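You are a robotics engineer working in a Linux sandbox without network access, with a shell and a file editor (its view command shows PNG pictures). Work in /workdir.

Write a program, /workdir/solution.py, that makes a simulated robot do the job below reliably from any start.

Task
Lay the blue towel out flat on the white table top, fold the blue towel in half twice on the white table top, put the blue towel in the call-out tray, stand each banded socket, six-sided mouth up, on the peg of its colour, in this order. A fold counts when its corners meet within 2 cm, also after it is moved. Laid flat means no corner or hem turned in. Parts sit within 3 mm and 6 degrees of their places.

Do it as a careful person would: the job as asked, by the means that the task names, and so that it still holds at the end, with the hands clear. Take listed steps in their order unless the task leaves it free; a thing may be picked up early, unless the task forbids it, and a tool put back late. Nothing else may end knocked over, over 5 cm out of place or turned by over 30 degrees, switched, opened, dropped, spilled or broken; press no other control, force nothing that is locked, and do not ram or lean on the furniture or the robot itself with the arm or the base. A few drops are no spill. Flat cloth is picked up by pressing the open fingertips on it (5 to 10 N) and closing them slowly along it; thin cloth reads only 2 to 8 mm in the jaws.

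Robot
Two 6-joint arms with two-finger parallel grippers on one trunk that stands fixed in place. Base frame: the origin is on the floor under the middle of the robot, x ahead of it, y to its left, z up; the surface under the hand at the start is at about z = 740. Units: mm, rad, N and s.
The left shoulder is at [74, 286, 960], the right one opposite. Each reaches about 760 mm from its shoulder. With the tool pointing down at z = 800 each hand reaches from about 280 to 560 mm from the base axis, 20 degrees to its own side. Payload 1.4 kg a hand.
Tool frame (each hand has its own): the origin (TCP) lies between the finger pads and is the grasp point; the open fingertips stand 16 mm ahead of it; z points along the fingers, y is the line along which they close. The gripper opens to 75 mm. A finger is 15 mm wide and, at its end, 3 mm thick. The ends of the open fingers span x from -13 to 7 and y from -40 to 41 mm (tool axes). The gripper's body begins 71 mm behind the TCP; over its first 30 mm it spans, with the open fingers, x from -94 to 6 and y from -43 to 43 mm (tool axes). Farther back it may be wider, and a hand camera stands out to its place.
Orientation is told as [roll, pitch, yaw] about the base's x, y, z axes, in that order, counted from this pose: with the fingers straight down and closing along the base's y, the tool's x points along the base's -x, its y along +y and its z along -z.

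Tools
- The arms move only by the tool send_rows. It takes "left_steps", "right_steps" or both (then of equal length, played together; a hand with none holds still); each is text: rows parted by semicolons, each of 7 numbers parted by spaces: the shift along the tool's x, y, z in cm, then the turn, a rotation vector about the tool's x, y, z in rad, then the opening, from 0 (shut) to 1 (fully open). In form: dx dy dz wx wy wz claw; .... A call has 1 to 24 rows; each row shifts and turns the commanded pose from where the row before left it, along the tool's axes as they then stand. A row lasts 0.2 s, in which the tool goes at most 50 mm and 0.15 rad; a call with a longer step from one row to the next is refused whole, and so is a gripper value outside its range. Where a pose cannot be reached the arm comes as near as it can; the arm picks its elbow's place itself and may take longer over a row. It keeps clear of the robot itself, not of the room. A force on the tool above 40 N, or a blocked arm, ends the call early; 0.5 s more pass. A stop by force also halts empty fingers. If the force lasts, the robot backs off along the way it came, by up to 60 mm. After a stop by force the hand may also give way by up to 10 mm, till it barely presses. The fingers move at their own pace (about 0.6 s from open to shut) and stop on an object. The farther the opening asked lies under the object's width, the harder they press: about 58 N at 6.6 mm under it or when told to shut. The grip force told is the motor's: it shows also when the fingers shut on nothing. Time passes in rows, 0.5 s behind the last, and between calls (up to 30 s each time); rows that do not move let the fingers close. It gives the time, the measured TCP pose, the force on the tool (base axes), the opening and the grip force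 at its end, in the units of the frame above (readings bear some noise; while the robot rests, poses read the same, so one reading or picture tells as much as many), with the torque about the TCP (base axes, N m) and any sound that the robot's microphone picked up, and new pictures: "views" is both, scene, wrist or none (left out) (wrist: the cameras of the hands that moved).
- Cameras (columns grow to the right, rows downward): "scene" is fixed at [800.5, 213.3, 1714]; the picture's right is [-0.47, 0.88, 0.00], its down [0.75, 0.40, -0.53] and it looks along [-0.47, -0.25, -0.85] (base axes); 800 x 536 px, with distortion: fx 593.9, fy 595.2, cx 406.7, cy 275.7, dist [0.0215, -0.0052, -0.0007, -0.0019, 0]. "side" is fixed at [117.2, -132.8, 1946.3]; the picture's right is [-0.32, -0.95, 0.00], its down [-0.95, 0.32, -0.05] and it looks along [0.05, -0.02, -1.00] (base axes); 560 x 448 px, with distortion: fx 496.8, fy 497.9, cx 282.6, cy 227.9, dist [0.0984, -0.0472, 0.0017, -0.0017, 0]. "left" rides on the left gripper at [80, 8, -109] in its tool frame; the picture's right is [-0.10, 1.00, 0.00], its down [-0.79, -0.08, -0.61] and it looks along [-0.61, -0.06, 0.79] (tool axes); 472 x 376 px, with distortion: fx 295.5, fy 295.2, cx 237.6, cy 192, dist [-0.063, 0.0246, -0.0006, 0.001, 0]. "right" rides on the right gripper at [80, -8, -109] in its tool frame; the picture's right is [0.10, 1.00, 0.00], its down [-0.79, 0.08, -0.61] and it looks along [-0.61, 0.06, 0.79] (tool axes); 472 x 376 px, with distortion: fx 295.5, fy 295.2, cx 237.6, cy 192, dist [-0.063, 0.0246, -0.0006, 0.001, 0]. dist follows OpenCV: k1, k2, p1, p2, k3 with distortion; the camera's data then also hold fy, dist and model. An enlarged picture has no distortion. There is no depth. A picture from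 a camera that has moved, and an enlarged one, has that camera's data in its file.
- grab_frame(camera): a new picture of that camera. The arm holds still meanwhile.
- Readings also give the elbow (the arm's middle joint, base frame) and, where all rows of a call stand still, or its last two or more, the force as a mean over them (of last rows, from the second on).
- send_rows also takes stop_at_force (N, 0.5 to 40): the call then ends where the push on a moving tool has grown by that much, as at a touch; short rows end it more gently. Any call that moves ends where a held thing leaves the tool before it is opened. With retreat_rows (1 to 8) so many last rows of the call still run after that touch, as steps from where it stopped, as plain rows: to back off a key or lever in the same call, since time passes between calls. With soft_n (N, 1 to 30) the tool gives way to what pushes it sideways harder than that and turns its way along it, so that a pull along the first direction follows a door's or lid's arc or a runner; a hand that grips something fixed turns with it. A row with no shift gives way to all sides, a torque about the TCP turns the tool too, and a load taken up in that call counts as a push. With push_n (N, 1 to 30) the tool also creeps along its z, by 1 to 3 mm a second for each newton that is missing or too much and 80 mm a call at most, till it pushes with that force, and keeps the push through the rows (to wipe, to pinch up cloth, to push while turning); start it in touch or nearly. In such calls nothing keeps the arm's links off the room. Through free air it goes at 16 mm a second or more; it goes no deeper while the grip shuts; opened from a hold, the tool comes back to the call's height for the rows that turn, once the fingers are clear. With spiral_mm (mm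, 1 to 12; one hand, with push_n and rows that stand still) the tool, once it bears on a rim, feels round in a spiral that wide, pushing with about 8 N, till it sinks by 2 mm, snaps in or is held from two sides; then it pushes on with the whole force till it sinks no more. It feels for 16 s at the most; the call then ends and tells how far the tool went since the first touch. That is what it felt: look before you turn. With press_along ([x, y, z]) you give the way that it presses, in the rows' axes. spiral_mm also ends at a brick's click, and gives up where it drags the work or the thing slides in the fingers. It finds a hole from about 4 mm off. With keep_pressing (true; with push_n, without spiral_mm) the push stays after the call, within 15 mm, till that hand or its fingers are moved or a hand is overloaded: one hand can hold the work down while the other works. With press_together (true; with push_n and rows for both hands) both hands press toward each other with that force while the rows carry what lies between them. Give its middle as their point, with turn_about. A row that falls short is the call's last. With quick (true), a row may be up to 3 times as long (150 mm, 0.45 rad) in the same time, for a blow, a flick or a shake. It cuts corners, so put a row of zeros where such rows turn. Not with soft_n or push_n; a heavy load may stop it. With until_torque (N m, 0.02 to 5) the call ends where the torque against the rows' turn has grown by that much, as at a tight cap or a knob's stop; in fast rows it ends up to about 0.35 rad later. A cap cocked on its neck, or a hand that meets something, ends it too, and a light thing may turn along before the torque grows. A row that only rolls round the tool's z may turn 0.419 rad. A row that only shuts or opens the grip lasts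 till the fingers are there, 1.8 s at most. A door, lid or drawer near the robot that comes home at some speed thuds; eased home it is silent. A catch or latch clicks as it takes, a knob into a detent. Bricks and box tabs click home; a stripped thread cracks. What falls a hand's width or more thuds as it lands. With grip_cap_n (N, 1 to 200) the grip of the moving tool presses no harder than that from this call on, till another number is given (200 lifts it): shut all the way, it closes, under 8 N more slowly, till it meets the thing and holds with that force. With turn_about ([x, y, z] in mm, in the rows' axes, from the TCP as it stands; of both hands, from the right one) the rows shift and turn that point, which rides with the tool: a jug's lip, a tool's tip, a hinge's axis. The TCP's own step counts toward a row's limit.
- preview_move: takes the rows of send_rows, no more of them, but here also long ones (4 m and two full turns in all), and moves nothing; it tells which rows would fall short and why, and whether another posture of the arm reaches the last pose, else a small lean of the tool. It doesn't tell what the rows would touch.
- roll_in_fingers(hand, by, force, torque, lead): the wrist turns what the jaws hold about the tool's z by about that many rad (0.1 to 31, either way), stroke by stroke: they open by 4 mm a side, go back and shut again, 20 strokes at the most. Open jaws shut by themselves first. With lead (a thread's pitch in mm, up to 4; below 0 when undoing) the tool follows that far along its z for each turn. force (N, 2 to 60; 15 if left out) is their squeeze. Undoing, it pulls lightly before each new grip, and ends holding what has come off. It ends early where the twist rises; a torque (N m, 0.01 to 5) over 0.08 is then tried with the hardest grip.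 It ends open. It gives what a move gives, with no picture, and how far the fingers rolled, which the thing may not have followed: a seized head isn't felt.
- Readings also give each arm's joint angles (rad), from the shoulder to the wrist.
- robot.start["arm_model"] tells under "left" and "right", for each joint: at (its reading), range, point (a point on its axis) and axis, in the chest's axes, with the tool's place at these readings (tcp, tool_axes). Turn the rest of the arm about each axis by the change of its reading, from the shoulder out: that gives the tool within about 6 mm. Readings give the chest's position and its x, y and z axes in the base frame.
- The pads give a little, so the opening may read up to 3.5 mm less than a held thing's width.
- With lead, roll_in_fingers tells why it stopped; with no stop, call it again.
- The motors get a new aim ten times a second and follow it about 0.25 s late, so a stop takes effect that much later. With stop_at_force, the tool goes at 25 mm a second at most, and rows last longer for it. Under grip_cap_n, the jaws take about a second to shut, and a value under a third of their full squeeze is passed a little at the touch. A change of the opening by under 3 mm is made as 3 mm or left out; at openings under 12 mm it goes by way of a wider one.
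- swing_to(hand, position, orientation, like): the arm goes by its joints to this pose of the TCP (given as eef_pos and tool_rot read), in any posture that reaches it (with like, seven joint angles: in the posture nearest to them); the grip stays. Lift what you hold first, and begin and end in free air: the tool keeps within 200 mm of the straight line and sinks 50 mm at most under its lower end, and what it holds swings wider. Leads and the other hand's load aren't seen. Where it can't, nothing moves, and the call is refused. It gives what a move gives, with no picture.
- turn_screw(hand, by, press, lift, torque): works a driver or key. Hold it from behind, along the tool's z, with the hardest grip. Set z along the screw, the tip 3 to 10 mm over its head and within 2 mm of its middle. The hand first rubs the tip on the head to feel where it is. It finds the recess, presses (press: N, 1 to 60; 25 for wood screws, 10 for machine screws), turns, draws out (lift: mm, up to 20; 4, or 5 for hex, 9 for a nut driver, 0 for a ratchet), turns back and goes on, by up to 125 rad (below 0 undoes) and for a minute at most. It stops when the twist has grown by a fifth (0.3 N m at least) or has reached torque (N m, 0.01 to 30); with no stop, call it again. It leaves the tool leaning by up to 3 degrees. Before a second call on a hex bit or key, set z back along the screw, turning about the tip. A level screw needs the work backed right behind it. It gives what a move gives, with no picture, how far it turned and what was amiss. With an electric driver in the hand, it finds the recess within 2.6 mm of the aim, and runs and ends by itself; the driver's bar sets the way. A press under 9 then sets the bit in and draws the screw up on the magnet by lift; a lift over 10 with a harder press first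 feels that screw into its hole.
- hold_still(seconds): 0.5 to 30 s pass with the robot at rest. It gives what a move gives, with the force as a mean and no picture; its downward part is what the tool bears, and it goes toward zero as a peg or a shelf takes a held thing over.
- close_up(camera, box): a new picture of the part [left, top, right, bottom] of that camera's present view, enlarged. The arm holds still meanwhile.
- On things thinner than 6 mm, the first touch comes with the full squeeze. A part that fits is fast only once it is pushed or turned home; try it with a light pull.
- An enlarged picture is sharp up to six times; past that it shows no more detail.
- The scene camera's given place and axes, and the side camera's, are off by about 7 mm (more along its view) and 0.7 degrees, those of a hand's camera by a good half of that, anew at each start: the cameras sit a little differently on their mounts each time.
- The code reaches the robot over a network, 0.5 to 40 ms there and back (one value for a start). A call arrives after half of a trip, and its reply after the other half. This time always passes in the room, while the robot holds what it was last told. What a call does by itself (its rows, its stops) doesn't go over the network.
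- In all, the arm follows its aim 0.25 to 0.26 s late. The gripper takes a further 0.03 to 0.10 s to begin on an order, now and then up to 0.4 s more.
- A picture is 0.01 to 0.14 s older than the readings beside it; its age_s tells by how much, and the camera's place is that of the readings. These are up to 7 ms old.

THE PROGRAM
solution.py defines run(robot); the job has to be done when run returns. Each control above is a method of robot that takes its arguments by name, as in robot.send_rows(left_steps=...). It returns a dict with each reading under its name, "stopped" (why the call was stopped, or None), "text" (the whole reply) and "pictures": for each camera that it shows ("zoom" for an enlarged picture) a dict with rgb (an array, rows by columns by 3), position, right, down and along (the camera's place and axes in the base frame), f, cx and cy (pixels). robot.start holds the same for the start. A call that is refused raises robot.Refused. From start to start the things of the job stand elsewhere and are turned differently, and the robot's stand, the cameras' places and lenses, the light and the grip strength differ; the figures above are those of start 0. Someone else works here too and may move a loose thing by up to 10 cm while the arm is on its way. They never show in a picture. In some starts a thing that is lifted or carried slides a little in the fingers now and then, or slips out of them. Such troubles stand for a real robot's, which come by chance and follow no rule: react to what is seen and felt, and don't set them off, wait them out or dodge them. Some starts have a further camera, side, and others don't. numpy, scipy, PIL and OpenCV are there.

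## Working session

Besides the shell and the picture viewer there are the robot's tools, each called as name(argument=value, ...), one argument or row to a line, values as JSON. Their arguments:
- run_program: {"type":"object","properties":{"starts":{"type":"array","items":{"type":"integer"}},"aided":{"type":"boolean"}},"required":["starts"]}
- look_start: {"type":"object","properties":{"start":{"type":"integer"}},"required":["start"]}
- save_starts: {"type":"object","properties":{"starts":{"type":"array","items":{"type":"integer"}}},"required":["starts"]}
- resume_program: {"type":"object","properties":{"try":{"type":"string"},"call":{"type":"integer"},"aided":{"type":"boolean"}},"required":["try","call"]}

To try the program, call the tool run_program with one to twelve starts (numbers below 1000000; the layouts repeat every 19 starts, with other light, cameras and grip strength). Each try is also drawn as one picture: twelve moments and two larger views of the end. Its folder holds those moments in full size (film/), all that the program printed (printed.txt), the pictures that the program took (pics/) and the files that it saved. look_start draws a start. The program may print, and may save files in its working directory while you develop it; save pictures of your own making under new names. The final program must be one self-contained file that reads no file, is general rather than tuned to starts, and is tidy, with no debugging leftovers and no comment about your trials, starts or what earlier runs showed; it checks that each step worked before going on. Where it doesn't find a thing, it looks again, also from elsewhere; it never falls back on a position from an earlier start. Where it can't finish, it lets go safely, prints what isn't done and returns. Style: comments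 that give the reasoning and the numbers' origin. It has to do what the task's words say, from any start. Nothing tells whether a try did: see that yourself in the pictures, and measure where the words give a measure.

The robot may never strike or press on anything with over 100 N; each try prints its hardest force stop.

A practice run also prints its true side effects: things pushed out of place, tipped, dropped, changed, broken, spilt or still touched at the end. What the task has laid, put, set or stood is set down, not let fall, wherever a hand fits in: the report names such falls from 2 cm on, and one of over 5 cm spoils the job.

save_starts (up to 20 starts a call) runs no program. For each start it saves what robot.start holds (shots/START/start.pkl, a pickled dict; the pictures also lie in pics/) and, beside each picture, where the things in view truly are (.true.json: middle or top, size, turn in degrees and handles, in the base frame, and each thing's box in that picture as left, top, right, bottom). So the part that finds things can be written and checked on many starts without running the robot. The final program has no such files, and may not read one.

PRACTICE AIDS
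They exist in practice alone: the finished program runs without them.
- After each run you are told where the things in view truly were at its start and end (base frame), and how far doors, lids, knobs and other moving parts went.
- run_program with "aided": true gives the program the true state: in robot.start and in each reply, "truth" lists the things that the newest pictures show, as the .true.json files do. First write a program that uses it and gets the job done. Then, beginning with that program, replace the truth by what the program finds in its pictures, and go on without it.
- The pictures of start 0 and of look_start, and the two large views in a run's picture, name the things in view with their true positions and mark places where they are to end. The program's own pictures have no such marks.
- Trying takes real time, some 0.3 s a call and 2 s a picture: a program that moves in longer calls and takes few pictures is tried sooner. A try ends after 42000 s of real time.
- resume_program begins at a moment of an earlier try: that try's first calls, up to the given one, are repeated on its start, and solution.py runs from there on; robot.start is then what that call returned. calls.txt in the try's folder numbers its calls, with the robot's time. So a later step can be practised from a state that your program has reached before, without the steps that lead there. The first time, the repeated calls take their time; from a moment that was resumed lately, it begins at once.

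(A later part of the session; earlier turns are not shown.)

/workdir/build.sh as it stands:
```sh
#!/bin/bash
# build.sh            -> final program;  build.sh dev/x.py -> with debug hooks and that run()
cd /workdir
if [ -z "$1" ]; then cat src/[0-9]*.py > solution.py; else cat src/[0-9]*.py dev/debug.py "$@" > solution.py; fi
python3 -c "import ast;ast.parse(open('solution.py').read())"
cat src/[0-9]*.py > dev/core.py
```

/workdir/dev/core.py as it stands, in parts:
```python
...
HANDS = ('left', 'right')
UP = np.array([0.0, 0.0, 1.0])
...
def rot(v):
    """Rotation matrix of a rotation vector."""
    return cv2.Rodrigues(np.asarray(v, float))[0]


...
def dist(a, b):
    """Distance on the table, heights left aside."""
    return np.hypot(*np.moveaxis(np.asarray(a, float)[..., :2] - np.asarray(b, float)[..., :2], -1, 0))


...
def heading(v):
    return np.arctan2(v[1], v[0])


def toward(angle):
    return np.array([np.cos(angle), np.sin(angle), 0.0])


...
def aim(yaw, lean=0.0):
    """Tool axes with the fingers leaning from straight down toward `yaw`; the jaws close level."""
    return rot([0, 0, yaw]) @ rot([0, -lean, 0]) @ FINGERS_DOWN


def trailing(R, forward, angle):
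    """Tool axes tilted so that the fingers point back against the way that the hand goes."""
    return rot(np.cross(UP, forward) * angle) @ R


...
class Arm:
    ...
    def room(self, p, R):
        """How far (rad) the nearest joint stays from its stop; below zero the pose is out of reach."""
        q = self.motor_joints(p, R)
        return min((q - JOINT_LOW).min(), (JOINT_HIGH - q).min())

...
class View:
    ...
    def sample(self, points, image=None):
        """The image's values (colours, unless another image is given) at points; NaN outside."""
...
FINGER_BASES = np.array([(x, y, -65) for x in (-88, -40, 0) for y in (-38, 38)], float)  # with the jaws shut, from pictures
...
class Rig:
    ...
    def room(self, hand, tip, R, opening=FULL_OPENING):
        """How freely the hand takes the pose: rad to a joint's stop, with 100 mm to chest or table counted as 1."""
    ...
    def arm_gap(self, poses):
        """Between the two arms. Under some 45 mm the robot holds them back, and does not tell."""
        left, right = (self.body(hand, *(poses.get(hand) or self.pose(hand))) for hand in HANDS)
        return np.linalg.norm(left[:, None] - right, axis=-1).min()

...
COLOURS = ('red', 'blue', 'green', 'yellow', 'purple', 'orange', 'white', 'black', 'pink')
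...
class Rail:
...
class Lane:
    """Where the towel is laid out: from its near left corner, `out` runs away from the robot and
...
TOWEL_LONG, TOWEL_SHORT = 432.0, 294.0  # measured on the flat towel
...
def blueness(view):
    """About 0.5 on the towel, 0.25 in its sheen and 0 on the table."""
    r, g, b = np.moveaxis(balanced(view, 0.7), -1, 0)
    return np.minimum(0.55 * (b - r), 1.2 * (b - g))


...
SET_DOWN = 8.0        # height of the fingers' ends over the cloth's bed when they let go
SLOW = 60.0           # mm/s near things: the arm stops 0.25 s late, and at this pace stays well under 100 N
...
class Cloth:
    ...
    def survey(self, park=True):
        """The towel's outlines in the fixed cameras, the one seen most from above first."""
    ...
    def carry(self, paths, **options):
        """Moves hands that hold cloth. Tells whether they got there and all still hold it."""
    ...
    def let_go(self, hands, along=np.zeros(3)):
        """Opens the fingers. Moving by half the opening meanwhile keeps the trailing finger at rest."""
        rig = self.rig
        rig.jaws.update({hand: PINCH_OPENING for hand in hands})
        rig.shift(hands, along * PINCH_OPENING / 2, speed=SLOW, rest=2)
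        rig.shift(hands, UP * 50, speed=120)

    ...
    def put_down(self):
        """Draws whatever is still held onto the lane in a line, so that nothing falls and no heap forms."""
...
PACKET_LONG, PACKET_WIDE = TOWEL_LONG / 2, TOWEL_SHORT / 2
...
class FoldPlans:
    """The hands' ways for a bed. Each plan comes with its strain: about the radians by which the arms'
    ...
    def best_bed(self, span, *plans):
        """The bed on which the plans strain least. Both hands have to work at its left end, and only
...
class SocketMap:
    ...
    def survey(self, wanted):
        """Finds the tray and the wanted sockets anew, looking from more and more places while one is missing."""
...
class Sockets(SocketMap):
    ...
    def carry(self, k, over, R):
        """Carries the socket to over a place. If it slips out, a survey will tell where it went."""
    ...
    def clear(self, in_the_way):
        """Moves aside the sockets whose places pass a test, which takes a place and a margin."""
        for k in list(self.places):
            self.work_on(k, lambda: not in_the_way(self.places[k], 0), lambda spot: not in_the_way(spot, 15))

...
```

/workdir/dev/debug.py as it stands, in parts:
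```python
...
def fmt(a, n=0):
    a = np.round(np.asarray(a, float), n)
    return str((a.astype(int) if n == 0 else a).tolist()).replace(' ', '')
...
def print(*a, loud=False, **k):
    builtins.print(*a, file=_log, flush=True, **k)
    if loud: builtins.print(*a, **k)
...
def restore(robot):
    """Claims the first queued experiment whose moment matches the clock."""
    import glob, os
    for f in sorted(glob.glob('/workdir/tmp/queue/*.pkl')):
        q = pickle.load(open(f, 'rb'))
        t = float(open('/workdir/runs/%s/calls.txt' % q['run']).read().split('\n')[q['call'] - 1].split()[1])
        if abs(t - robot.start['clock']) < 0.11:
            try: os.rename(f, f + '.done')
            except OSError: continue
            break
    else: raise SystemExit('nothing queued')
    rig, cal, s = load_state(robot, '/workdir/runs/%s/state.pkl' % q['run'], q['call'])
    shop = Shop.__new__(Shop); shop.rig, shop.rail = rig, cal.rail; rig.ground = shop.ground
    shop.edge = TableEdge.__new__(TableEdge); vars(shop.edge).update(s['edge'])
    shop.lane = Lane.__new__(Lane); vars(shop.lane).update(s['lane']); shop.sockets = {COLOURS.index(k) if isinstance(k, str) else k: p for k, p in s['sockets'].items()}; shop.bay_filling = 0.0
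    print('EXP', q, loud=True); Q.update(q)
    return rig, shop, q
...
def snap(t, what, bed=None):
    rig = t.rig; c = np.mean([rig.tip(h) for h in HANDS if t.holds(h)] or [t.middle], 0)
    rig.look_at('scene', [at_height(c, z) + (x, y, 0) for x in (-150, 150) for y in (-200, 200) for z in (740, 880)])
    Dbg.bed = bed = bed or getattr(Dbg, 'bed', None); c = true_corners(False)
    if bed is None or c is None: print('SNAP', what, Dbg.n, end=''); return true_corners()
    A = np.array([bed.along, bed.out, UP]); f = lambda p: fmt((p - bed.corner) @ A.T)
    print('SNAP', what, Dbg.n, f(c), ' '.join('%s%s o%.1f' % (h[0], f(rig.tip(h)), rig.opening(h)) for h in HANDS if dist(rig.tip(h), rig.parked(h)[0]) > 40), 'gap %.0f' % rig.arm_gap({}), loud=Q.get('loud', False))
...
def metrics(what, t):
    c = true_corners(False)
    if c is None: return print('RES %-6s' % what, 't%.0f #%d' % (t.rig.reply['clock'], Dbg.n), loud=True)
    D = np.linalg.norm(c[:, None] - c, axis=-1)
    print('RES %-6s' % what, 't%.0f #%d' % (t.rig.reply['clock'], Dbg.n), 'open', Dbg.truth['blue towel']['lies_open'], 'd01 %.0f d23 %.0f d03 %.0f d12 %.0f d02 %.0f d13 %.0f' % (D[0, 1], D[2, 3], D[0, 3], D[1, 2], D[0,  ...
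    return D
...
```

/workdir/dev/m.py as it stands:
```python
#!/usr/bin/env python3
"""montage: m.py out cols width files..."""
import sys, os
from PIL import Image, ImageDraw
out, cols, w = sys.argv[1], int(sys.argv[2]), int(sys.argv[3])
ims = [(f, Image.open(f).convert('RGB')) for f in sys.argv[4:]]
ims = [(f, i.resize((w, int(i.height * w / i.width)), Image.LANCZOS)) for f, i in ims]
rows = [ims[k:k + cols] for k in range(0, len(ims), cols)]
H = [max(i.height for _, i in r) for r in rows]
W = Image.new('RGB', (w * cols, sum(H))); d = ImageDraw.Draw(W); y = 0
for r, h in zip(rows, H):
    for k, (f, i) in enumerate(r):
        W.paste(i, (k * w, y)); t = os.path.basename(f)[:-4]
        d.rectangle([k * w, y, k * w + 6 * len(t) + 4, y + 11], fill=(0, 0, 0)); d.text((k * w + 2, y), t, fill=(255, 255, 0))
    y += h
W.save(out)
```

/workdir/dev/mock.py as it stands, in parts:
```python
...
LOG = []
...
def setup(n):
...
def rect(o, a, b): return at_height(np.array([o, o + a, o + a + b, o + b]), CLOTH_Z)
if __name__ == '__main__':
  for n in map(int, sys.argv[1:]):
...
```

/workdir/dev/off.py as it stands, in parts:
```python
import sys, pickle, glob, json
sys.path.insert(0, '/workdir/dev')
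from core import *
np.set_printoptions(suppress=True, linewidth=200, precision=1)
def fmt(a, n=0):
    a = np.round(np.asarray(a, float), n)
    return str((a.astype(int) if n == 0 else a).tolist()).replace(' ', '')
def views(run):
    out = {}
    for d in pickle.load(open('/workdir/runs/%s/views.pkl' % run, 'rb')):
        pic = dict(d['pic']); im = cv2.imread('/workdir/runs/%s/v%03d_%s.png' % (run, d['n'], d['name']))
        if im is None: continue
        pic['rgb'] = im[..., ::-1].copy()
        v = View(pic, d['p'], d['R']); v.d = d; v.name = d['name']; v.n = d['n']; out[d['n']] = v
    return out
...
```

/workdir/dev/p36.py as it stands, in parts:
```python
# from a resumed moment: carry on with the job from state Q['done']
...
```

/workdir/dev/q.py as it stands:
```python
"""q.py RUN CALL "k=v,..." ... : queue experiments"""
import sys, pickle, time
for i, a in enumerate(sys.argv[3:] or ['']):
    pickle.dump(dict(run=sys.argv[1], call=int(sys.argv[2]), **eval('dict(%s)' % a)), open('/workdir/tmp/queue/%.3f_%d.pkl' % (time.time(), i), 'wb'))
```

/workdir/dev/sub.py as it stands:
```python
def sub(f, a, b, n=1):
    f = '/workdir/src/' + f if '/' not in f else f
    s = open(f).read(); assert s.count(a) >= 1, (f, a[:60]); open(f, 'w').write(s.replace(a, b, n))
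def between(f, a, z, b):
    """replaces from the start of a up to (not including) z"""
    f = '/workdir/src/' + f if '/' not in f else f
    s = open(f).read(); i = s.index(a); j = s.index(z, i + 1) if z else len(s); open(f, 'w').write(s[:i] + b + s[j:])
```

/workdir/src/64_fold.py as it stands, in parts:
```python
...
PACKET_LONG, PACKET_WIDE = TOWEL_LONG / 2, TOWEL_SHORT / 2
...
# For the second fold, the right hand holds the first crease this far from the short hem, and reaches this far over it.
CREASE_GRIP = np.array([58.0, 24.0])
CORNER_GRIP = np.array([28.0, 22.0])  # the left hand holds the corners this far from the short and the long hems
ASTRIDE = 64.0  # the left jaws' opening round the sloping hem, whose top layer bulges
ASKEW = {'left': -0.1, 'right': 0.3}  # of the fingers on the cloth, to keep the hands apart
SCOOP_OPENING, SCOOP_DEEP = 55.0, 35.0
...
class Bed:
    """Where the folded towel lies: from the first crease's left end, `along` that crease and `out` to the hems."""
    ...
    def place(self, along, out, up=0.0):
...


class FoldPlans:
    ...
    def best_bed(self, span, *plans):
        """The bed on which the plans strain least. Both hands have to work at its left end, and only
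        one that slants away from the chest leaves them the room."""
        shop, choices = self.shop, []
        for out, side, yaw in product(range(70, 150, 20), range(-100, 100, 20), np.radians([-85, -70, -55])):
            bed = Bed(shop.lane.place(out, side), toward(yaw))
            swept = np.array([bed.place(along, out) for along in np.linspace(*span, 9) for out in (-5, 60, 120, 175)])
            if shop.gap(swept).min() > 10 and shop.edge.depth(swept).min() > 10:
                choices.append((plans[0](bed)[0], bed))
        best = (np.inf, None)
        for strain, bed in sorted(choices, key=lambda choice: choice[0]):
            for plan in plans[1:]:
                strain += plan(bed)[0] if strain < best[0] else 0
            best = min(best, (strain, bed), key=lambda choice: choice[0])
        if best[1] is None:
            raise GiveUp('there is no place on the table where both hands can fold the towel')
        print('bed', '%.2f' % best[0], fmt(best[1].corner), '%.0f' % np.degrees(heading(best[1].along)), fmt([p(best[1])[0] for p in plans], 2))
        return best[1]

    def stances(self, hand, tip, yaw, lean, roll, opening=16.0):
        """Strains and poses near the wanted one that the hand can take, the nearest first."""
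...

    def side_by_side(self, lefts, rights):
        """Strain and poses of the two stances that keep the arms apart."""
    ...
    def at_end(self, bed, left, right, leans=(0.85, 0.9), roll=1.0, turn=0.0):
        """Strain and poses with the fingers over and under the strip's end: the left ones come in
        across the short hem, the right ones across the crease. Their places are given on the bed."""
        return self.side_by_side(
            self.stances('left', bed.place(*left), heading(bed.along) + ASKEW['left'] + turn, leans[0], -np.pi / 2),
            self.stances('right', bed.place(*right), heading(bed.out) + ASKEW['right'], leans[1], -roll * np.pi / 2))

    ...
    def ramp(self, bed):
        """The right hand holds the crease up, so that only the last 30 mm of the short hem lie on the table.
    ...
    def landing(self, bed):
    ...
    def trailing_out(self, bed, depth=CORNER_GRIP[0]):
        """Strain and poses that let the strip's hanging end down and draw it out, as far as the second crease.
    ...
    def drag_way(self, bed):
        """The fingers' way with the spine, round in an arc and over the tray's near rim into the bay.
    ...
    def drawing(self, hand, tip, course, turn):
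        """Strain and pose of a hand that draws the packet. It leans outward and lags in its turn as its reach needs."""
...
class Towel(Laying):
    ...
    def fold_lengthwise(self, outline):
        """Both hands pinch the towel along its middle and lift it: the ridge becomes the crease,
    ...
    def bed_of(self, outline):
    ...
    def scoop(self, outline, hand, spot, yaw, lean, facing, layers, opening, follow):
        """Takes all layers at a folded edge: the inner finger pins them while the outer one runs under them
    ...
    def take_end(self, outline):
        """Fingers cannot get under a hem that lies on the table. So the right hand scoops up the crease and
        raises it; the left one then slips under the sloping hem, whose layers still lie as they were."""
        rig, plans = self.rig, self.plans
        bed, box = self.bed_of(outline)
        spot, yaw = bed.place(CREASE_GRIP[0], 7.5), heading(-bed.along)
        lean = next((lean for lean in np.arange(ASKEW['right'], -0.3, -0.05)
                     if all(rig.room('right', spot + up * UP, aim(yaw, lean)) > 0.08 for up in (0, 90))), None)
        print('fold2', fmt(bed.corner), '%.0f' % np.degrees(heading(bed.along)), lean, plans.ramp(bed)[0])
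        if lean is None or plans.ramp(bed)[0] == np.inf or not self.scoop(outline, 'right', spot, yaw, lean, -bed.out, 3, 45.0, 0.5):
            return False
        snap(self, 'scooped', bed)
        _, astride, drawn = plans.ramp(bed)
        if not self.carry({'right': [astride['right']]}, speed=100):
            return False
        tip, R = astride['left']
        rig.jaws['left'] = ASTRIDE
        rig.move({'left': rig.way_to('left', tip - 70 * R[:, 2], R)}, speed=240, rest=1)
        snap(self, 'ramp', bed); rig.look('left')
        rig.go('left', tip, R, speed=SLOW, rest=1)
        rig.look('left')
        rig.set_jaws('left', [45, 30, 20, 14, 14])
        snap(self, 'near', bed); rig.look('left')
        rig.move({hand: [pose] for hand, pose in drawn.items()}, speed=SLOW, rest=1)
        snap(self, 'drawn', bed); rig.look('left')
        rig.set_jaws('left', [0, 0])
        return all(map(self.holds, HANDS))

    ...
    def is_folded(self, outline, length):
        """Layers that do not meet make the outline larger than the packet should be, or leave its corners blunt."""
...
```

```bash
cd /workdir/dev; cat mock.py | head -50; cat > t61.py <<'EOF'
"""t61.py RUN... : fold planners on the saved state of runs"""
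from mock import *
import core
def shop_of(run):
    s = pickle.load(open('/workdir/runs/%s/state.pkl' % run, 'rb'))
    robot, rig, shop = setup(int(run.split('start')[1]) % 19)
    for h in HANDS: rig.arms[h].error, rig.arms[h].mount = s['arms'][h]
    shop.rail = Rail(*s['rail']); vars(shop.edge).update(s['edge']); shop.lane = Lane.__new__(Lane); vars(shop.lane).update(s['lane'])
    shop.sockets = {COLOURS.index(k) if isinstance(k, str) else k: p for k, p in s['sockets'].items()}; rig.ground = shop.ground
    return shop
if __name__ == '__main__':
  for run in sys.argv[1:]:
    shop = shop_of(run); P = FoldPlans(shop); rig = shop.rig
    for args in (((-65, TOWEL_LONG + 5), P.ramp, P.first_fold), ((-45, PACKET_LONG + 25), P.landing, P.trailing_out, P.into_tray)):
        t0 = time.time(); LOG.clear()
        try: bed = P.best_bed(*args)
        except GiveUp as e: print(run, e); continue
        print(run, LOG[-1], '%.0fs' % (time.time() - t0))
EOF
python3 t61.py 065_start7
```

```text
"""Kinematic mock: exercises the towel's code paths and checks reach, for any saved start."""
from off import *
import core, time, builtins
LOG = []
core.fmt = fmt; core.Q = {}
for n in ('check_sockets', 'check_one', 'check_held', 'snap', 'true_corners', 'fold_data'): setattr(core, n, lambda *a: None)
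core.print = lambda *a, **k: LOG.append(' '.join(map(str, a)))
class Refused(Exception): pass
class Robot:
    Refused = Refused
    def __init__(s, n): s.start = start(n); s.r = {k: v for k, v in s.start.items() if k != 'pictures'}; s.r['stopped'] = None; s.notes = []
    def hold_still(s, seconds): s.r['clock'] += seconds + .8; return dict(s.r)
    def send_rows(s, **a):
        paths = {}
        for h in HANDS:
            if h + '_steps' not in a: continue
            p, R = s.rig.arms[h].read(s.r); rows = np.array([[float(v) for v in r.split()] for r in a[h + '_steps'].split(';')])
            assert np.linalg.norm(rows[:, :3], axis=1).max() <= 5 and np.linalg.norm(rows[:, 3:6], axis=1).max() <= .15 and len(rows) <= 24
            paths[h] = []
            for r in rows: p = p + R @ r[:3] * 10; R = R @ rot(r[3:6]); paths[h].append((p + R @ FINGER_END, R))
            if 'push_n' in a and abs((R @ a['press_along'])[2]) > .9: p = p + UP * (TABLE_Z + 2 - (p + R @ FINGER_END)[2])
            s.r[h + '_eef_pos'] = p; s.r[h + '_tool_rot'] = Rotation.from_matrix(R @ FINGERS_DOWN).as_euler('xyz'); s.r[h + '_opening'] = max(rows[-1, 6] * 75, 3)
        for i in range(len(rows)):
            gap = s.rig.arm_gap({h: paths[h][i] for h in paths})
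            room = min(s.rig.room(h, *paths[h][i]) for h in paths)
            if gap < 45 or room < 0.015:
                import traceback
                s.notes.append('%s gap %.0f room %.2f %s' % ([f.name + ':' + f.line[:38] for f in traceback.extract_stack() if f.name not in ('send_rows', 'call', 'send', 'move', 'carry', 'go', 'shift')][-1], gap, room, ''.join(h[0] + fmt(paths[h][i][0]) for h in paths if s.rig.room(h, *paths[h][i]) == room))); break
        s.r['clock'] += .2 * len(rows) + .7
        return dict(s.r)
def things(n): return {t['name'] + ('_bay' if 'top' in t and 'tray' in t['name'] else ''): t for f in glob.glob('/workdir/shots/%d/pics/*.true.json' % n) for t in json.load(open(f))['things']}
def setup(n):
    robot = Robot(n); rig = robot.rig = Rig(robot); T = things(n); bay = T['call-out tray_bay']; yaw = np.radians(bay['yaw'] + 90)
    shop = Shop.__new__(Shop); shop.rig = rig; shop.rail = Rail(*(np.array(bay['top']) - rot([0, 0, yaw]) @ BAY_CENTRE)[:2], yaw); rig.ground = shop.ground; shop.bay_filling = 0
    top = T['white table top']; shop.edge = TableEdge.__new__(TableEdge); shop.edge.inward = toward(np.radians(top['yaw'] - 90)); shop.edge.inward *= np.sign(shop.edge.inward[0])
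    shop.edge.point = np.array(top['top']) - 335 * shop.edge.inward
    shop.sockets = {COLOURS.index(k.split()[0]): np.array(t['centre']) for k, t in T.items() if 'socket' in k}
    shop.follow_tray = lambda: None; rig.poly = None; rig.T = T
    def look(name, points=None):
        rig.steady(name); v = rig.outlook(name); im = np.full(v.rgb.shape, 200, np.uint8); poly = rig.poly
        ring = np.vstack([np.linspace(a, b, 30) for a, b in zip(poly, np.roll(poly, -1, 0))])
        if name in HANDS: ring = ring[(ring - v.p) @ v.R[:, 2] > 20]
        if len(ring) > 3: cv2.fillPoly(im, [np.int32(np.clip(v.pixels(ring), -3000, 3000) * 16)], (50, 80, 190), cv2.LINE_AA, 4)
        return View(dict(v.picture, rgb=im), v.p, v.R)
    rig.look = rig.look_at = look
    return robot, rig, shop
def rect(o, a, b): return at_height(np.array([o, o + a, o + a + b, o + b]), CLOTH_Z)
if __name__ == '__main__':
  for n in map(int, sys.argv[1:]):
    t0 = time.time(); robot, rig, shop = setup(n); out = []
065_start7 bed 1.52 [285,-179,740] -55 [1.27,0.25] 7s
065_start7 there is no place on the table where both hands can fold the towel
```

```bash
cd /workdir/dev; cat > /tmp/t.py <<'EOF'
from t61 import *
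shop = shop_of('065_start7'); P = FoldPlans(shop); rig = shop.rig
print({k: fmt(p[:2]) for k, p in shop.sockets.items()})
for x, y, yaw in ((283,-209,-55), (265,-187,-85), (285,-230,-70)):
    bed = Bed([x, y, 0], toward(np.radians(yaw)))
    print(x, y, yaw, [round(f(bed)[0], 2) for f in (P.landing, P.trailing_out, P.into_tray)])
    way = P.drag_way(bed)
    for hand in HANDS:
      for turn in (-np.pi/2, np.pi/2): print(hand, round(turn), fmt([min(P.drawing(hand, t, c, turn)[0], 9) for t, c in way], 1))
EOF
PYTHONPATH=. python3 /tmp/t.py
```

```text
Traceback (most recent call last):
  File "/tmp/t.py", line 1, in <module>
    from t61 import *
  File "/workdir/dev/t61.py", line 2, in <module>
    from mock import *
  File "/workdir/dev/mock.py", line 2, in <module>
    from off import *
  File "/workdir/dev/off.py", line 3, in <module>
    from core import *
  File "/workdir/dev/core.py", line 3, in <module>
    import cv2
ModuleNotFoundError: No module named 'cv2'
```

```bash
cd /workdir/dev; cp /tmp/t.py tt.py; python3 tt.py
```

```text
{4: '[568,164]', 5: '[578,219]', 2: '[300,-57]', 8: '[658,211]', 0: '[433,10]', 6: '[489,117]', 3: '[518,67]', 1: '[426,-38]', 7: '[265,-83]'}
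283 -209 -55 [np.float64(0.6), np.float64(0.2), inf]
left -2 [1.4,9.0,9.0,9.0,1.6,1.0,0.9,0.9,1.0,1.5,9.0]
left 2 [9.0,9.0,9.0,9.0,9.0,9.0,9.0,9.0,9.0,9.0,9.0]
right -2 [9.0,9.0,0.2,0.3,0.4,0.4,0.5,0.6,0.8,0.9,1.3]
right 2 [0.0,0.1,0.3,0.3,0.3,0.3,0.4,0.5,0.7,0.8,9.0]
265 -187 -85 [np.float64(1.59), np.float64(0.4), inf]
left -2 [9.0,9.0,9.0,9.0,9.0,9.0,9.0,9.0,1.0,0.9,0.9,0.9,0.9,1.5,9.0]
left 2 [9.0,9.0,9.0,9.0,9.0,9.0,9.0,9.0,9.0,9.0,9.0,9.0,9.0,9.0,9.0]
right -2 [9.0,9.0,9.0,0.0,0.1,0.1,0.1,0.1,0.2,0.4,0.5,0.6,0.8,0.9,1.3]
right 2 [0.0,0.0,0.0,0.1,0.1,0.1,0.0,0.1,0.1,0.2,0.4,0.5,0.7,0.8,9.0]
285 -230 -70 [np.float64(0.84), np.float64(inf), inf]
left -2 [9.0,9.0,9.0,9.0,9.0,9.0,9.0,9.0,1.0,0.9,0.9,0.9,1.4,9.0]
left 2 [9.0,9.0,9.0,9.0,9.0,9.0,9.0,9.0,9.0,9.0,9.0,9.0,9.0,9.0]
right -2 [9.0,9.0,9.0,0.2,0.2,0.2,0.2,0.3,0.4,0.5,0.6,0.8,0.9,1.3]
right 2 [0.0,0.0,0.2,0.3,0.3,0.2,0.1,0.2,0.4,0.6,0.5,0.7,0.8,9.0]
```

```bash
cd /workdir/dev; python3 -c "
from sub import *
sub('64_fold.py', '            if self.rig.room(hand, tip, R) > 0.05:\n                return lean + lag', '            if self.rig.room(hand, tip, R, 0) > 0.05:\n                return lean + lag')"; cd ..; ./build.sh dev/p36.py; cd dev; python3 t61.py 065_start7; python3 q.py 065_start7 150 "done=0,last=2,loud=True"
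```

```text
065_start7 bed 1.52 [285,-179,740] -55 [1.27,0.25] 6s
065_start7 bed 1.95 [285,-179,740] -70 [0.8,0.12,1.02] 21s
```

resume_program(
  try="065_start7",
  call=150,
  aided=true,
)

```text
start 7: the program ran to its end; ended at 438 s after 64 calls; force stops 0; side effects: none; picture: runs/098_start7/film.png
truly, at the start (base frame, mm): blue towel middle [397.0, -260.0, 768.0], its own corners [[517.0, -193.0, 741.0], [432.0, -250.0, 741.0], [251.0, -316.0, 741.0], [350.0, -186.0, 741.0]], 20% lying open; white table top top [304.0, -474.0, 740.0], turned 45.0 degrees; call-out tray top [678.0, -70.0, 744.0], turned -135.0 degrees; red banded socket middle [430.0, 8.0, 755.0], turned -157.0 degrees; blue banded socket middle [424.0, -40.0, 755.0], turned -175.0 degrees; green banded socket middle [297.0, -60.0, 755.0], turned 97.0 degrees; yellow banded socket middle [515.0, 65.0, 755.0], turned 95.0 degrees; purple banded socket middle [566.0, 163.0, 755.0], turned -68.0 degrees; orange banded socket middle [576.0, 218.0, 755.0], turned 37.0 degrees; white banded socket middle [487.0, 116.0, 755.0], turned -174.0 degrees; black banded socket middle [262.0, -85.0, 755.0], turned -33.0 degrees; pink banded socket middle [656.0, 210.0, 755.0], turned -67.0 degrees
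truly, at the end (base frame, mm): blue towel middle [448.0, -307.0, 743.0], its own corners [[638.0, -433.0, 741.0], [637.0, -428.0, 742.0], [373.0, -107.0, 749.0], [351.0, -104.0, 741.0]], 50% lying open; white table top top [304.0, -474.0, 740.0], turned 45.0 degrees; call-out tray top [678.0, -70.0, 744.0], turned -135.0 degrees; red banded socket middle [430.0, 8.0, 755.0], turned -157.0 degrees; blue banded socket middle [424.0, -40.0, 755.0], turned -175.0 degrees; green banded socket middle [297.0, -60.0, 755.0], turned 97.0 degrees; yellow banded socket middle [515.0, 65.0, 755.0], turned 95.0 degrees; purple banded socket middle [566.0, 163.0, 755.0], turned -68.0 degrees; orange banded socket middle [576.0, 218.0, 755.0], turned 37.0 degrees; white banded socket middle [487.0, 116.0, 755.0], turned -174.0 degrees; black banded socket middle [262.0, -85.0, 755.0], turned -33.0 degrees; pink banded socket middle [656.0, 210.0, 755.0], turned -67.0 degrees; folded orange t-shirt middle [-190.0, -785.0, 769.0], turned -134.0 degrees; folded orange t-shirt middle [-174.0, -793.0, 749.0], turned -136.0 degrees
EXP {'run': '065_start7', 'call': 150, 'done': 0, 'last': 2, 'loud': True}
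STEP 0 True
RES state1 t358 #175 open 0.51 d01 5 d23 5 d03 437 d12 436 d02 440 d13 433
ok True
SNAP scooped 187 [[435,144,1],[431,146,2],[1,152,2],[4,149,1]] r[58,30,30] o2.0 gap 539
SNAP ramp 190 [[429,139,1],[426,141,2],[-10,140,1],[-8,133,1]] l[-6,101,91] o64.1 r[61,55,88] o2.0 gap 101
SNAP near 197 [[423,141,1],[418,143,2],[-10,113,4],[-12,118,1]] l[38,82,44] o13.9 r[61,55,88] o2.0 gap 60
SNAP drawn 201 [[415,144,1],[410,146,2],[6,114,1],[-18,94,1]] l[32,90,22] o13.9 r[51,-7,43] o2.0 gap 72
STEP 1 False
RES state1 t438 #213 open 0.5 d01 5 d23 24 d03 437 d12 416 d02 420 d13 432
SNAP end1 214 [[415,144,1],[410,146,2],[-4,111,9],[-19,95,1]]  gap 640
ok False
```

```bash
cd /workdir/runs/098_start7; ls v19* v20*; python3 ../../dev/m.py /tmp/o.png 3 500 v192_left.png v195_left.png v199_left.png v197_scene.png v203_left.png ../095_start7/v200_left.png
```

```text
v190_scene.png
v192_left.png
v195_left.png
v197_scene.png
v199_left.png
v201_scene.png
v203_left.png
```

View /tmp/o.png

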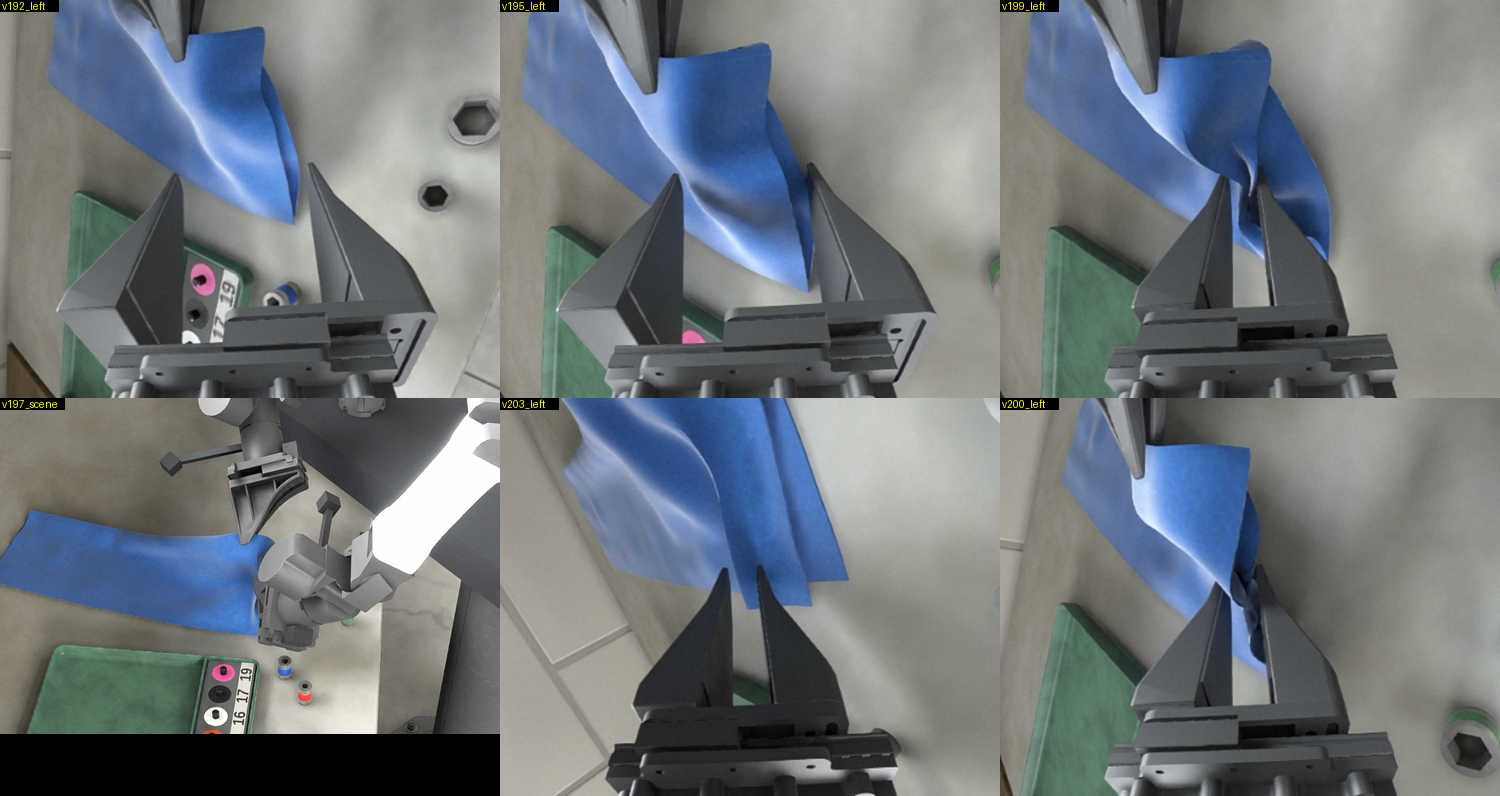

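```bash
cd /workdir/dev; cat > t62.py <<'EOF'
"""triangulates the lower hem of the ramp: silhouettes in planes a = const from several views"""
from off import *
def load(run):
    l = [x for x in open('/workdir/runs/%s/log.txt' % run) if x.startswith('fold2')][0].split()
    return views(run), Bed(eval(l[1]), toward(np.radians(float(l[2]))))
for arg in sys.argv[1:]:
    run, n = arg.split(':'); V, bed = load(run + '_start7'); view = V[int(n)]; A = np.array([bed.along, bed.out, UP]); B = blueness(view)
    print(arg, 'cam', fmt(A @ (view.p - bed.corner)))
    for a in (-20, -5, 10):
        o = np.arange(0, 170.)
        row = []
        for z in (80, 65, 50, 35, 20, 10):
            b = np.nan_to_num(view.sample(bed.corner + a * bed.along + o[:, None] * bed.out + z * UP, B)) > .17
            row.append(o[b.argmax()])
        print('   a', a, fmt(row))
EOF
python3 t62.py 092:191 095:192 095:196 098:192 098:195
```

```text
092:191 cam [-187,72,144]
   a -20 [46,58,69,81,107,0]
   a -5 [40,51,62,74,87,105]
   a 10 [35,44,55,67,79,88]
095:192 cam [-123,62,202]
   a -20 [66,77,88,109,0,0]
   a -5 [54,64,75,86,100,116]
   a 10 [41,52,63,73,84,92]
095:196 cam [-67,42,168]
   a -20 [63,74,90,113,0,0]
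   a -5 [49,59,70,81,95,109]
   a 10 [35,47,57,67,78,85]
098:192 cam [-88,62,222]
   a -20 [77,88,108,0,0,0]
   a -5 [61,70,79,90,106,122]
   a 10 [48,55,63,72,81,88]
098:195 cam [-46,44,175]
   a -20 [81,101,0,0,0,0]
   a -5 [59,64,81,93,110,127]
   a 10 [46,54,62,65,78,89]
```

```bash
cd /workdir/dev
cat > /tmp/e.py <<'EOF'
from sub import *
between('64_fold.py', "        lifted = self.stances('right'", "        return max(astride[0]", '''        lifted = self.stances('right', bed.place(CREASE_GRIP[0], 62, 98), heading(-bed.along), ASKEW['right'], 0)
        astride = self.side_by_side(self.stances('left', bed.place(CORNER_GRIP[0] + 10, 66, 43), heading(bed.along) - 0.15, 0.8, -0.75 * np.pi, ASTRIDE), lifted)
        drawn = self.at_end(bed, (CORNER_GRIP[0] + 4, 92, 24), (CREASE_GRIP[0] - 4, 92 - PACKET_WIDE + CORNER_GRIP[1] + CREASE_GRIP[1], 42))
''')
EOF
python3 - < /tmp/e.py; cd ..; ./build.sh dev/p36.py; cd dev; cat > tt.py <<'EOF'
from t61 import *
for run, beds in (('065_start7', ((285,-179,-55), (283,-209,-70), (285,-200,-85))), ('065_start0', ((316,-169,-85), (300,-200,-70)))):
  shop = shop_of(run); P = FoldPlans(shop); rig = shop.rig
  for a, k in ((58, .3), (35, .5), (25, .5), (25, .7), (25, .9)):
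    core.CREASE_GRIP[0] = a; core.ASKEW['right'] = k; row = []
    for x, y, yaw in beds:
        bed = Bed([x, y, 0], toward(np.radians(yaw))); r = P.ramp(bed); l = P.landing(bed); t = P.trailing_out(bed)
        row.append('%.1f %.1f %.1f g%s' % (r[0], l[0], t[0], fmt([rig.arm_gap(p) for p in (r[1], r[2], l[1], t[1][0], t[1][-1])])))
    print(a, k, ' | '.join(row))
EOF
python3 tt.py
```

```text
58 0.3 1.0 0.4 0.2 g[64,75,69,88,82] | 1.0 0.6 0.6 g[63,73,84,88,71] | 1.4 1.0 1.6 g[63,73,83,91,50]
35 0.5 1.8 0.7 0.2 g[51,76,78,104,77] | 1.7 0.6 0.5 g[52,76,72,104,71] | 1.7 0.7 1.4 g[51,70,75,110,56]
25 0.5 2.0 0.6 0.2 g[47,69,74,106,81] | 1.9 0.8 0.5 g[50,73,81,106,71] | 1.9 1.0 1.3 g[51,76,80,107,54]
25 0.7 1.8 0.8 0.3 g[48,70,69,108,92] | 2.0 1.0 0.7 g[46,71,79,107,73] | 1.8 0.9 1.5 g[46,70,83,106,53]
25 0.9 1.9 1.0 inf g[48,77,78,108,102] | 1.8 1.1 1.0 g[46,70,69,105,71] | 1.6 0.6 1.6 g[46,73,77,104,52]
58 0.3 1.0 0.4 0.7 g[62,81,73,91,70] | 1.2 0.7 0.5 g[61,83,76,88,76]
35 0.5 2.0 0.3 0.6 g[47,72,70,110,72] | 2.2 0.8 0.5 g[48,76,73,104,71]
25 0.5 2.8 0.5 0.5 g[35,83,69,112,69] | 2.5 0.7 0.5 g[41,68,69,106,74]
25 0.7 2.6 0.2 0.5 g[42,85,81,114,74] | 2.3 0.9 0.6 g[41,79,72,114,76]
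25 0.9 2.6 0.5 0.7 g[40,69,87,112,69] | 2.4 0.8 0.7 g[42,75,70,113,69]
```

```bash
cd /workdir/dev; cat > tt.py <<'EOF'
from t61 import *
for run, beds in (('065_start7', ((285,-179,-55), (285,-200,-85))), ('065_start0', ((316,-169,-85),))):
  shop = shop_of(run); P = FoldPlans(shop); rig = shop.rig
  for x, y, yaw in beds:
    bed = Bed([x, y, 0], toward(np.radians(yaw))); A = np.array([bed.along, bed.out, UP])
    L = P.stances('left', bed.place(38, 66, 43), heading(bed.along) - 0.15, 0.8, -0.75 * np.pi, 64)[0]
    L2 = P.stances('left', bed.place(32, 70, 36), heading(bed.along), 0.9, 0.25 * np.pi, 64)[0]
    print(run, yaw, '%.2f %.2f' % (L[0], L2[0]), fmt((A @ L[1][1]).T, 2))
    for lean in (.7, 1.0, 1.2):
        row = []
        for phi in (0, .3, .6, .9):
            R = rot(bed.along * phi) @ aim(heading(-bed.along), lean); tip = bed.place(25, 62, 98)
            row.append('%4.2f g%d/%d' % (rig.room('right', tip, R, 0), rig.arm_gap({'left': L[1], 'right': (tip, R)}), rig.arm_gap({'left': L2[1], 'right': (tip, R)})))
        print('   ', lean, ' | '.join(row))
EOF
python3 tt.py
```

```text
065_start7 -55 0.19 0.00 [[0.2,-0.92,0.35],[-0.68,-0.39,-0.63],[0.71,-0.11,-0.7]]
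    0.7 -0.01 g47/41 | -0.13 g39/35 | -0.25 g34/39 | -0.36 g36/42
    1.0 -0.30 g46/51 | -0.52 g44/50 | -0.78 g43/50 | -1.05 g41/50
    1.2 -0.55 g44/51 | -0.82 g43/51 | -1.02 g42/51 | -0.64 g41/51
065_start7 -85 0.00 0.00 [[0.38,-0.77,0.51],[-0.59,-0.63,-0.51],[0.71,-0.11,-0.7]]
    0.7 0.39 g28/41 | 0.36 g25/35 | 0.35 g29/39 | 0.07 g35/42
    1.0 0.08 g45/46 | -0.02 g43/45 | -0.12 g41/45 | -0.20 g39/44
    1.2 -0.23 g43/46 | -0.42 g41/46 | -0.66 g40/45 | -0.97 g39/45
065_start0 -85 0.20 0.00 [[0.47,-0.79,0.4],[-0.68,-0.61,-0.4],[0.56,-0.08,-0.83]]
    0.7 0.43 g14/41 | 0.43 g18/35 | 0.42 g15/39 | 0.15 g12/42
    1.0 0.18 g29/50 | 0.14 g29/50 | 0.11 g26/51 | 0.12 g31/51
    1.2 -0.10 g34/53 | -0.22 g35/53 | -0.34 g36/53 | -0.44 g36/53
```

```bash
cd /workdir/dev; python3 - <<'EOF'
from sub import *
sub('64_fold.py', "leans[0], -np.pi / 2)", "leans[0], np.pi / 2)")
sub('64_fold.py', "bed.place(CORNER_GRIP[0] + 10, 66, 43), heading(bed.along) - 0.15, 0.8, -0.75 * np.pi, ASTRIDE)", "bed.place(CORNER_GRIP[0] + 4, 72, 33), heading(bed.along), 1.0, 0.25 * np.pi, ASTRIDE)")
sub('64_fold.py', "np.radians([-85, -70, -55])", "np.radians([-85, -70, -55, -40])")
EOF
cd ..; ./build.sh dev/p36.py; cd dev; cat > tt.py <<'EOF'
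from t61 import *
for run, beds in (('065_start7', ((285,-179,-40), (285,-179,-55), (283,-209,-70))), ('065_start0', ((300,-200,-55), (300,-200,-70), (316,-169,-85)))):
  shop = shop_of(run); P = FoldPlans(shop); rig = shop.rig
  for a, k in ((40, .5), (25, .3), (25, .5), (25, .7)):
    core.CREASE_GRIP[0] = a; core.ASKEW['right'] = k; row = []
    for x, y, yaw in beds:
        bed = Bed([x, y, 0], toward(np.radians(yaw))); r = P.ramp(bed); l = P.landing(bed); t = P.trailing_out(bed)
        row.append('%.1f %.1f %.1f g%s' % (r[0], l[0], t[0], fmt([rig.arm_gap(p) for p in (r[1], r[2], l[1], t[1][0], t[1][-1])])))
    print(a, k, ' | '.join(row))
EOF
python3 tt.py
```

```text
40 0.5 1.4 1.1 0.3 g[64,72,70,106,87] | 1.1 0.8 0.3 g[63,69,69,96,69] | 0.9 0.8 0.2 g[68,70,69,96,77]
25 0.3 2.7 0.7 0.2 g[36,67,73,85,77] | 2.5 0.8 0.2 g[40,74,73,85,79] | 2.0 1.1 0.1 g[52,55,71,85,88]
25 0.5 2.2 1.1 0.3 g[51,70,71,106,73] | 2.1 0.6 0.2 g[45,76,71,97,72] | 1.5 0.8 0.2 g[60,68,71,97,72]
25 0.7 1.8 1.2 0.5 g[60,73,73,91,93] | 1.9 0.9 0.3 g[58,60,71,109,84] | 1.3 1.1 0.3 g[60,68,69,109,76]
40 0.5 2.5 0.8 0.3 g[49,68,71,96,78] | 2.2 0.9 0.2 g[42,65,67,96,77] | 2.0 0.8 0.1 g[48,69,69,96,94]
25 0.3 3.4 1.3 0.2 g[24,75,64,85,69] | 3.4 0.9 0.1 g[24,75,77,85,88] | 3.4 0.8 0.1 g[24,58,75,85,94]
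25 0.5 3.1 0.9 0.3 g[33,68,68,97,81] | 2.6 1.0 0.2 g[40,65,66,97,72] | 2.6 0.8 0.1 g[39,58,75,97,98]
25 0.7 2.8 1.0 0.4 g[44,72,69,100,76] | 2.4 1.1 0.3 g[42,64,67,104,76] | 2.3 0.8 0.2 g[42,67,74,104,103]
```

```bash
cd /workdir/dev; python3 - <<'EOF'
from sub import *
sub('64_fold.py', "CREASE_GRIP = np.array([58.0, 24.0])", "CREASE_GRIP = np.array([30.0, 24.0])")
sub('64_fold.py', "'right': 0.3}", "'right': 0.6}")
sub('64_fold.py', "np.arange(ASKEW['right'], -0.3, -0.05)", "np.arange(ASKEW['right'], 0.2, -0.05)")
EOF
cd ..; ./build.sh dev/p36.py; cd dev; python3 t61.py 065_start7 065_start0; python3 q.py 065_start7 150 "done=0,last=2,loud=True"
```

```text
065_start7 bed 1.58 [285,-179,740] -55 [1.33,0.25] 8s
065_start7 bed 2.19 [285,-179,740] -70 [0.94,0.22,1.02] 22s
065_start0 bed 2.34 [288,-195,740] -85 [1.96,0.38] 2s
065_start0 bed 1.64 [308,-194,740] -70 [0.6,0.22,0.81] 8s
```

resume_program(
  try="065_start7",
  call=150,
  aided=true,
)

```text
start 7: the program ran to its end; ended at 473 s after 93 calls; force stops 0; side effects: none; picture: runs/099_start7/film.png
truly, at the start (base frame, mm): blue towel middle [397.0, -260.0, 768.0], its own corners [[517.0, -193.0, 741.0], [432.0, -250.0, 741.0], [251.0, -316.0, 741.0], [350.0, -186.0, 741.0]], 20% lying open; white table top top [304.0, -474.0, 740.0], turned 45.0 degrees; call-out tray top [678.0, -70.0, 744.0], turned -135.0 degrees; red banded socket middle [430.0, 8.0, 755.0], turned -157.0 degrees; blue banded socket middle [424.0, -40.0, 755.0], turned -175.0 degrees; green banded socket middle [297.0, -60.0, 755.0], turned 97.0 degrees; yellow banded socket middle [515.0, 65.0, 755.0], turned 95.0 degrees; purple banded socket middle [566.0, 163.0, 755.0], turned -68.0 degrees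; orange banded socket middle [576.0, 218.0, 755.0], turned 37.0 degrees; white banded socket middle [487.0, 116.0, 755.0], turned -174.0 degrees; black banded socket middle [262.0, -85.0, 755.0], turned -33.0 degrees; pink banded socket middle [656.0, 210.0, 755.0], turned -67.0 degrees
truly, at the end (base frame, mm): blue towel middle [390.0, -230.0, 745.0], its own corners [[361.0, -113.0, 741.0], [426.0, -136.0, 741.0], [440.0, -100.0, 744.0], [445.0, -103.0, 741.0]], 31% lying open; white table top top [304.0, -474.0, 740.0], turned 45.0 degrees; call-out tray top [678.0, -70.0, 744.0], turned -135.0 degrees; red banded socket middle [430.0, 8.0, 755.0], turned -157.0 degrees; blue banded socket middle [424.0, -40.0, 755.0], turned -175.0 degrees; green banded socket middle [297.0, -60.0, 755.0], turned 97.0 degrees; yellow banded socket middle [515.0, 65.0, 755.0], turned 95.0 degrees; purple banded socket middle [566.0, 163.0, 755.0], turned -68.0 degrees; orange banded socket middle [576.0, 218.0, 755.0], turned 37.0 degrees; white banded socket middle [487.0, 116.0, 755.0], turned -174.0 degrees; black banded socket middle [262.0, -85.0, 755.0], turned -33.0 degrees; pink banded socket middle [656.0, 210.0, 755.0], turned -67.0 degrees; folded orange t-shirt middle [-190.0, -785.0, 769.0], turned -134.0 degrees; folded orange t-shirt middle [-174.0, -793.0, 749.0], turned -136.0 degrees
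EXP {'run': '065_start7', 'call': 150, 'done': 0, 'last': 2, 'loud': True}
STEP 0 True
RES state1 t363 #175 open 0.5 d01 19 d23 6 d03 435 d12 435 d02 441 d13 429
ok True
SNAP scooped 187 [[431,130,1],[426,147,2],[-1,153,3],[7,154,1]] r[24,29,27] o2.6 gap 527
SNAP ramp 191 [[429,126,1],[422,144,2],[-14,147,3],[-6,148,1]] l[-24,91,66] o64.1 r[31,63,98] o2.6 gap 84
SNAP near 198 [[425,126,1],[420,144,2],[-17,141,1],[-9,139,1]] l[37,77,41] o14.5 r[29,54,98] o2.6 gap 58
SNAP drawn 202 [[426,127,1],[419,145,2],[-5,130,31],[2,131,22]] l[27,85,19] o14.2 r[25,5,42] o2.6 gap 63
SNAP taken 208 [[425,128,1],[419,145,2],[3,129,37],[8,128,29]] l[27,84,19] o2.6 r[25,5,42] o2.6 gap 63
depth 35
SNAP way2 212 [[-6,136,40],[25,187,56],[-28,161,455],[-21,163,449]] l[15,140,445] o2.6 r[39,49,430] o2.6 gap 85
SNAP way3 214 [[-64,99,34],[-51,139,48],[-83,153,447],[-76,153,441]] l[-48,121,438] o2.6 r[-54,27,431] o2.6 gap 97
SNAP way4 216 [[-42,91,1],[-46,130,11],[-87,155,411],[-79,156,406]] l[-52,122,403] o2.6 r[-54,25,397] o2.6 gap 106
SNAP way5 218 [[-50,110,1],[-14,144,1],[-13,159,369],[-6,158,364]] l[21,126,360] o2.6 r[14,29,351] o2.6 gap 104
SNAP way7 221 [[-36,96,1],[9,150,1],[177,155,212],[185,155,208]] l[210,128,210] o2.6 r[193,24,194] o2.6 gap 91
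SNAP way10 225 [[-35,96,1],[9,150,1],[25,154,92],[29,155,85]] l[58,127,75] o2.6 r[54,26,76] o2.6 gap 69
lying end [-32,103] 79
  turned 16.0
SNAP at35 230 [[-5,141,1],[52,181,1],[29,171,54],[35,170,48]] l[53,131,37] o2.6 r[32,35,44] o2.6 gap 66
SNAP at12 232 [[-5,141,1],[52,181,1],[28,170,52],[33,169,42]] l[50,129,32] o2.6 r[32,34,43] o2.6 gap 65
STEP 1 True
RES state2 t473 #242 open 0.31 d01 69 d23 7 d03 85 d12 39 d02 80 d13 38
SNAP end1 243 [[-5,143,1],[52,182,1],[31,214,4],[36,217,1]]  gap 640
ok False
```

```bash
cd /workdir/dev; cp ../src/64_fold.py old3_64_fold.py
cat > p42.py <<'EOF'
# page turn probe
def page(t, outline, q):
    rig = t.rig; bed, box = t.bed_of(outline); L = dist(box[0], box[1]); ag = q.get('ag', 25.)
    print('fold2', fmt(bed.corner), '%.0f' % np.degrees(heading(bed.along)), 'L %.0f' % L)
    if not t.scoop(outline, 'right', bed.place(L - ag, 7.5), heading(bed.along), q.get('lean', 0.), -bed.out, 3, 45.0, 0.5): return False
    snap(t, 'scooped', bed)
    r, h, tilt = L / 2 - ag - q.get('dr', 8), q.get('h', 35), q.get('tilt', .4)
    def pose(th, up, tilt, r=r):
        u, v = np.cos(th) * bed.along + np.sin(th) * bed.out, -np.sin(th) * bed.along + np.cos(th) * bed.out
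        return bed.place(L / 2, 0, up) + r * u, trailing(aim(heading(u), q.get('lean', 0.)), v, tilt)
    for part in ([(20, 60, 0), (35, 60, .2), (50, 50, tilt)], [(th, h, tilt) for th in (65, 80, 95)], [(th, h, tilt) for th in (110, 125, 140)], [(155, h, tilt), (168, 24, tilt)]):
        poses = [pose(np.radians(th), up, tl) for th, up, tl in part]
        print('room', fmt([rig.room('right', *p, 0) for p in poses], 2))
        if not t.carry({'right': poses}, speed=q.get('v', 80)): return False
        snap(t, 'th%d' % part[-1][0], bed)
    t.carry({'right': [(bed.place(ag, 16, SET_DOWN + 5), pose(np.pi, 0, tilt)[1])]}, speed=SLOW)
    snap(t, 'down', bed)
    t.let_go(['right'], -bed.out)
    t.middle, t.along = bed.place(PACKET_LONG / 2, PACKET_WIDE / 2), bed.along
    return True
@guarded
def run(robot):
    rig, shop, q = restore(robot)
    t = Towel(shop); t.middle = shop.lane.place(100, TOWEL_LONG / 2)
    outline = t.survey()[0]
    if not q.get('done'):
        t.plans.best_bed = lambda *a: Bed(shop.lane.place(q.get('out', 80), q.get('side', 0)), toward(np.radians(q.get('yaw', -85))))
        t.fold_lengthwise(outline); outline = t.survey()[0]; metrics('state1', t)
    made = page(t, outline, q)
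    t.put_down(); outline = t.survey()[0]; metrics('state2', t); snap(t, 'end'); print('ok', t.is_folded(outline, PACKET_LONG), loud=True)
EOF
cd ..; ./build.sh dev/p42.py; cd dev; python3 q.py 065_start7 150 "loud=True"
```

```text
(no output)
```

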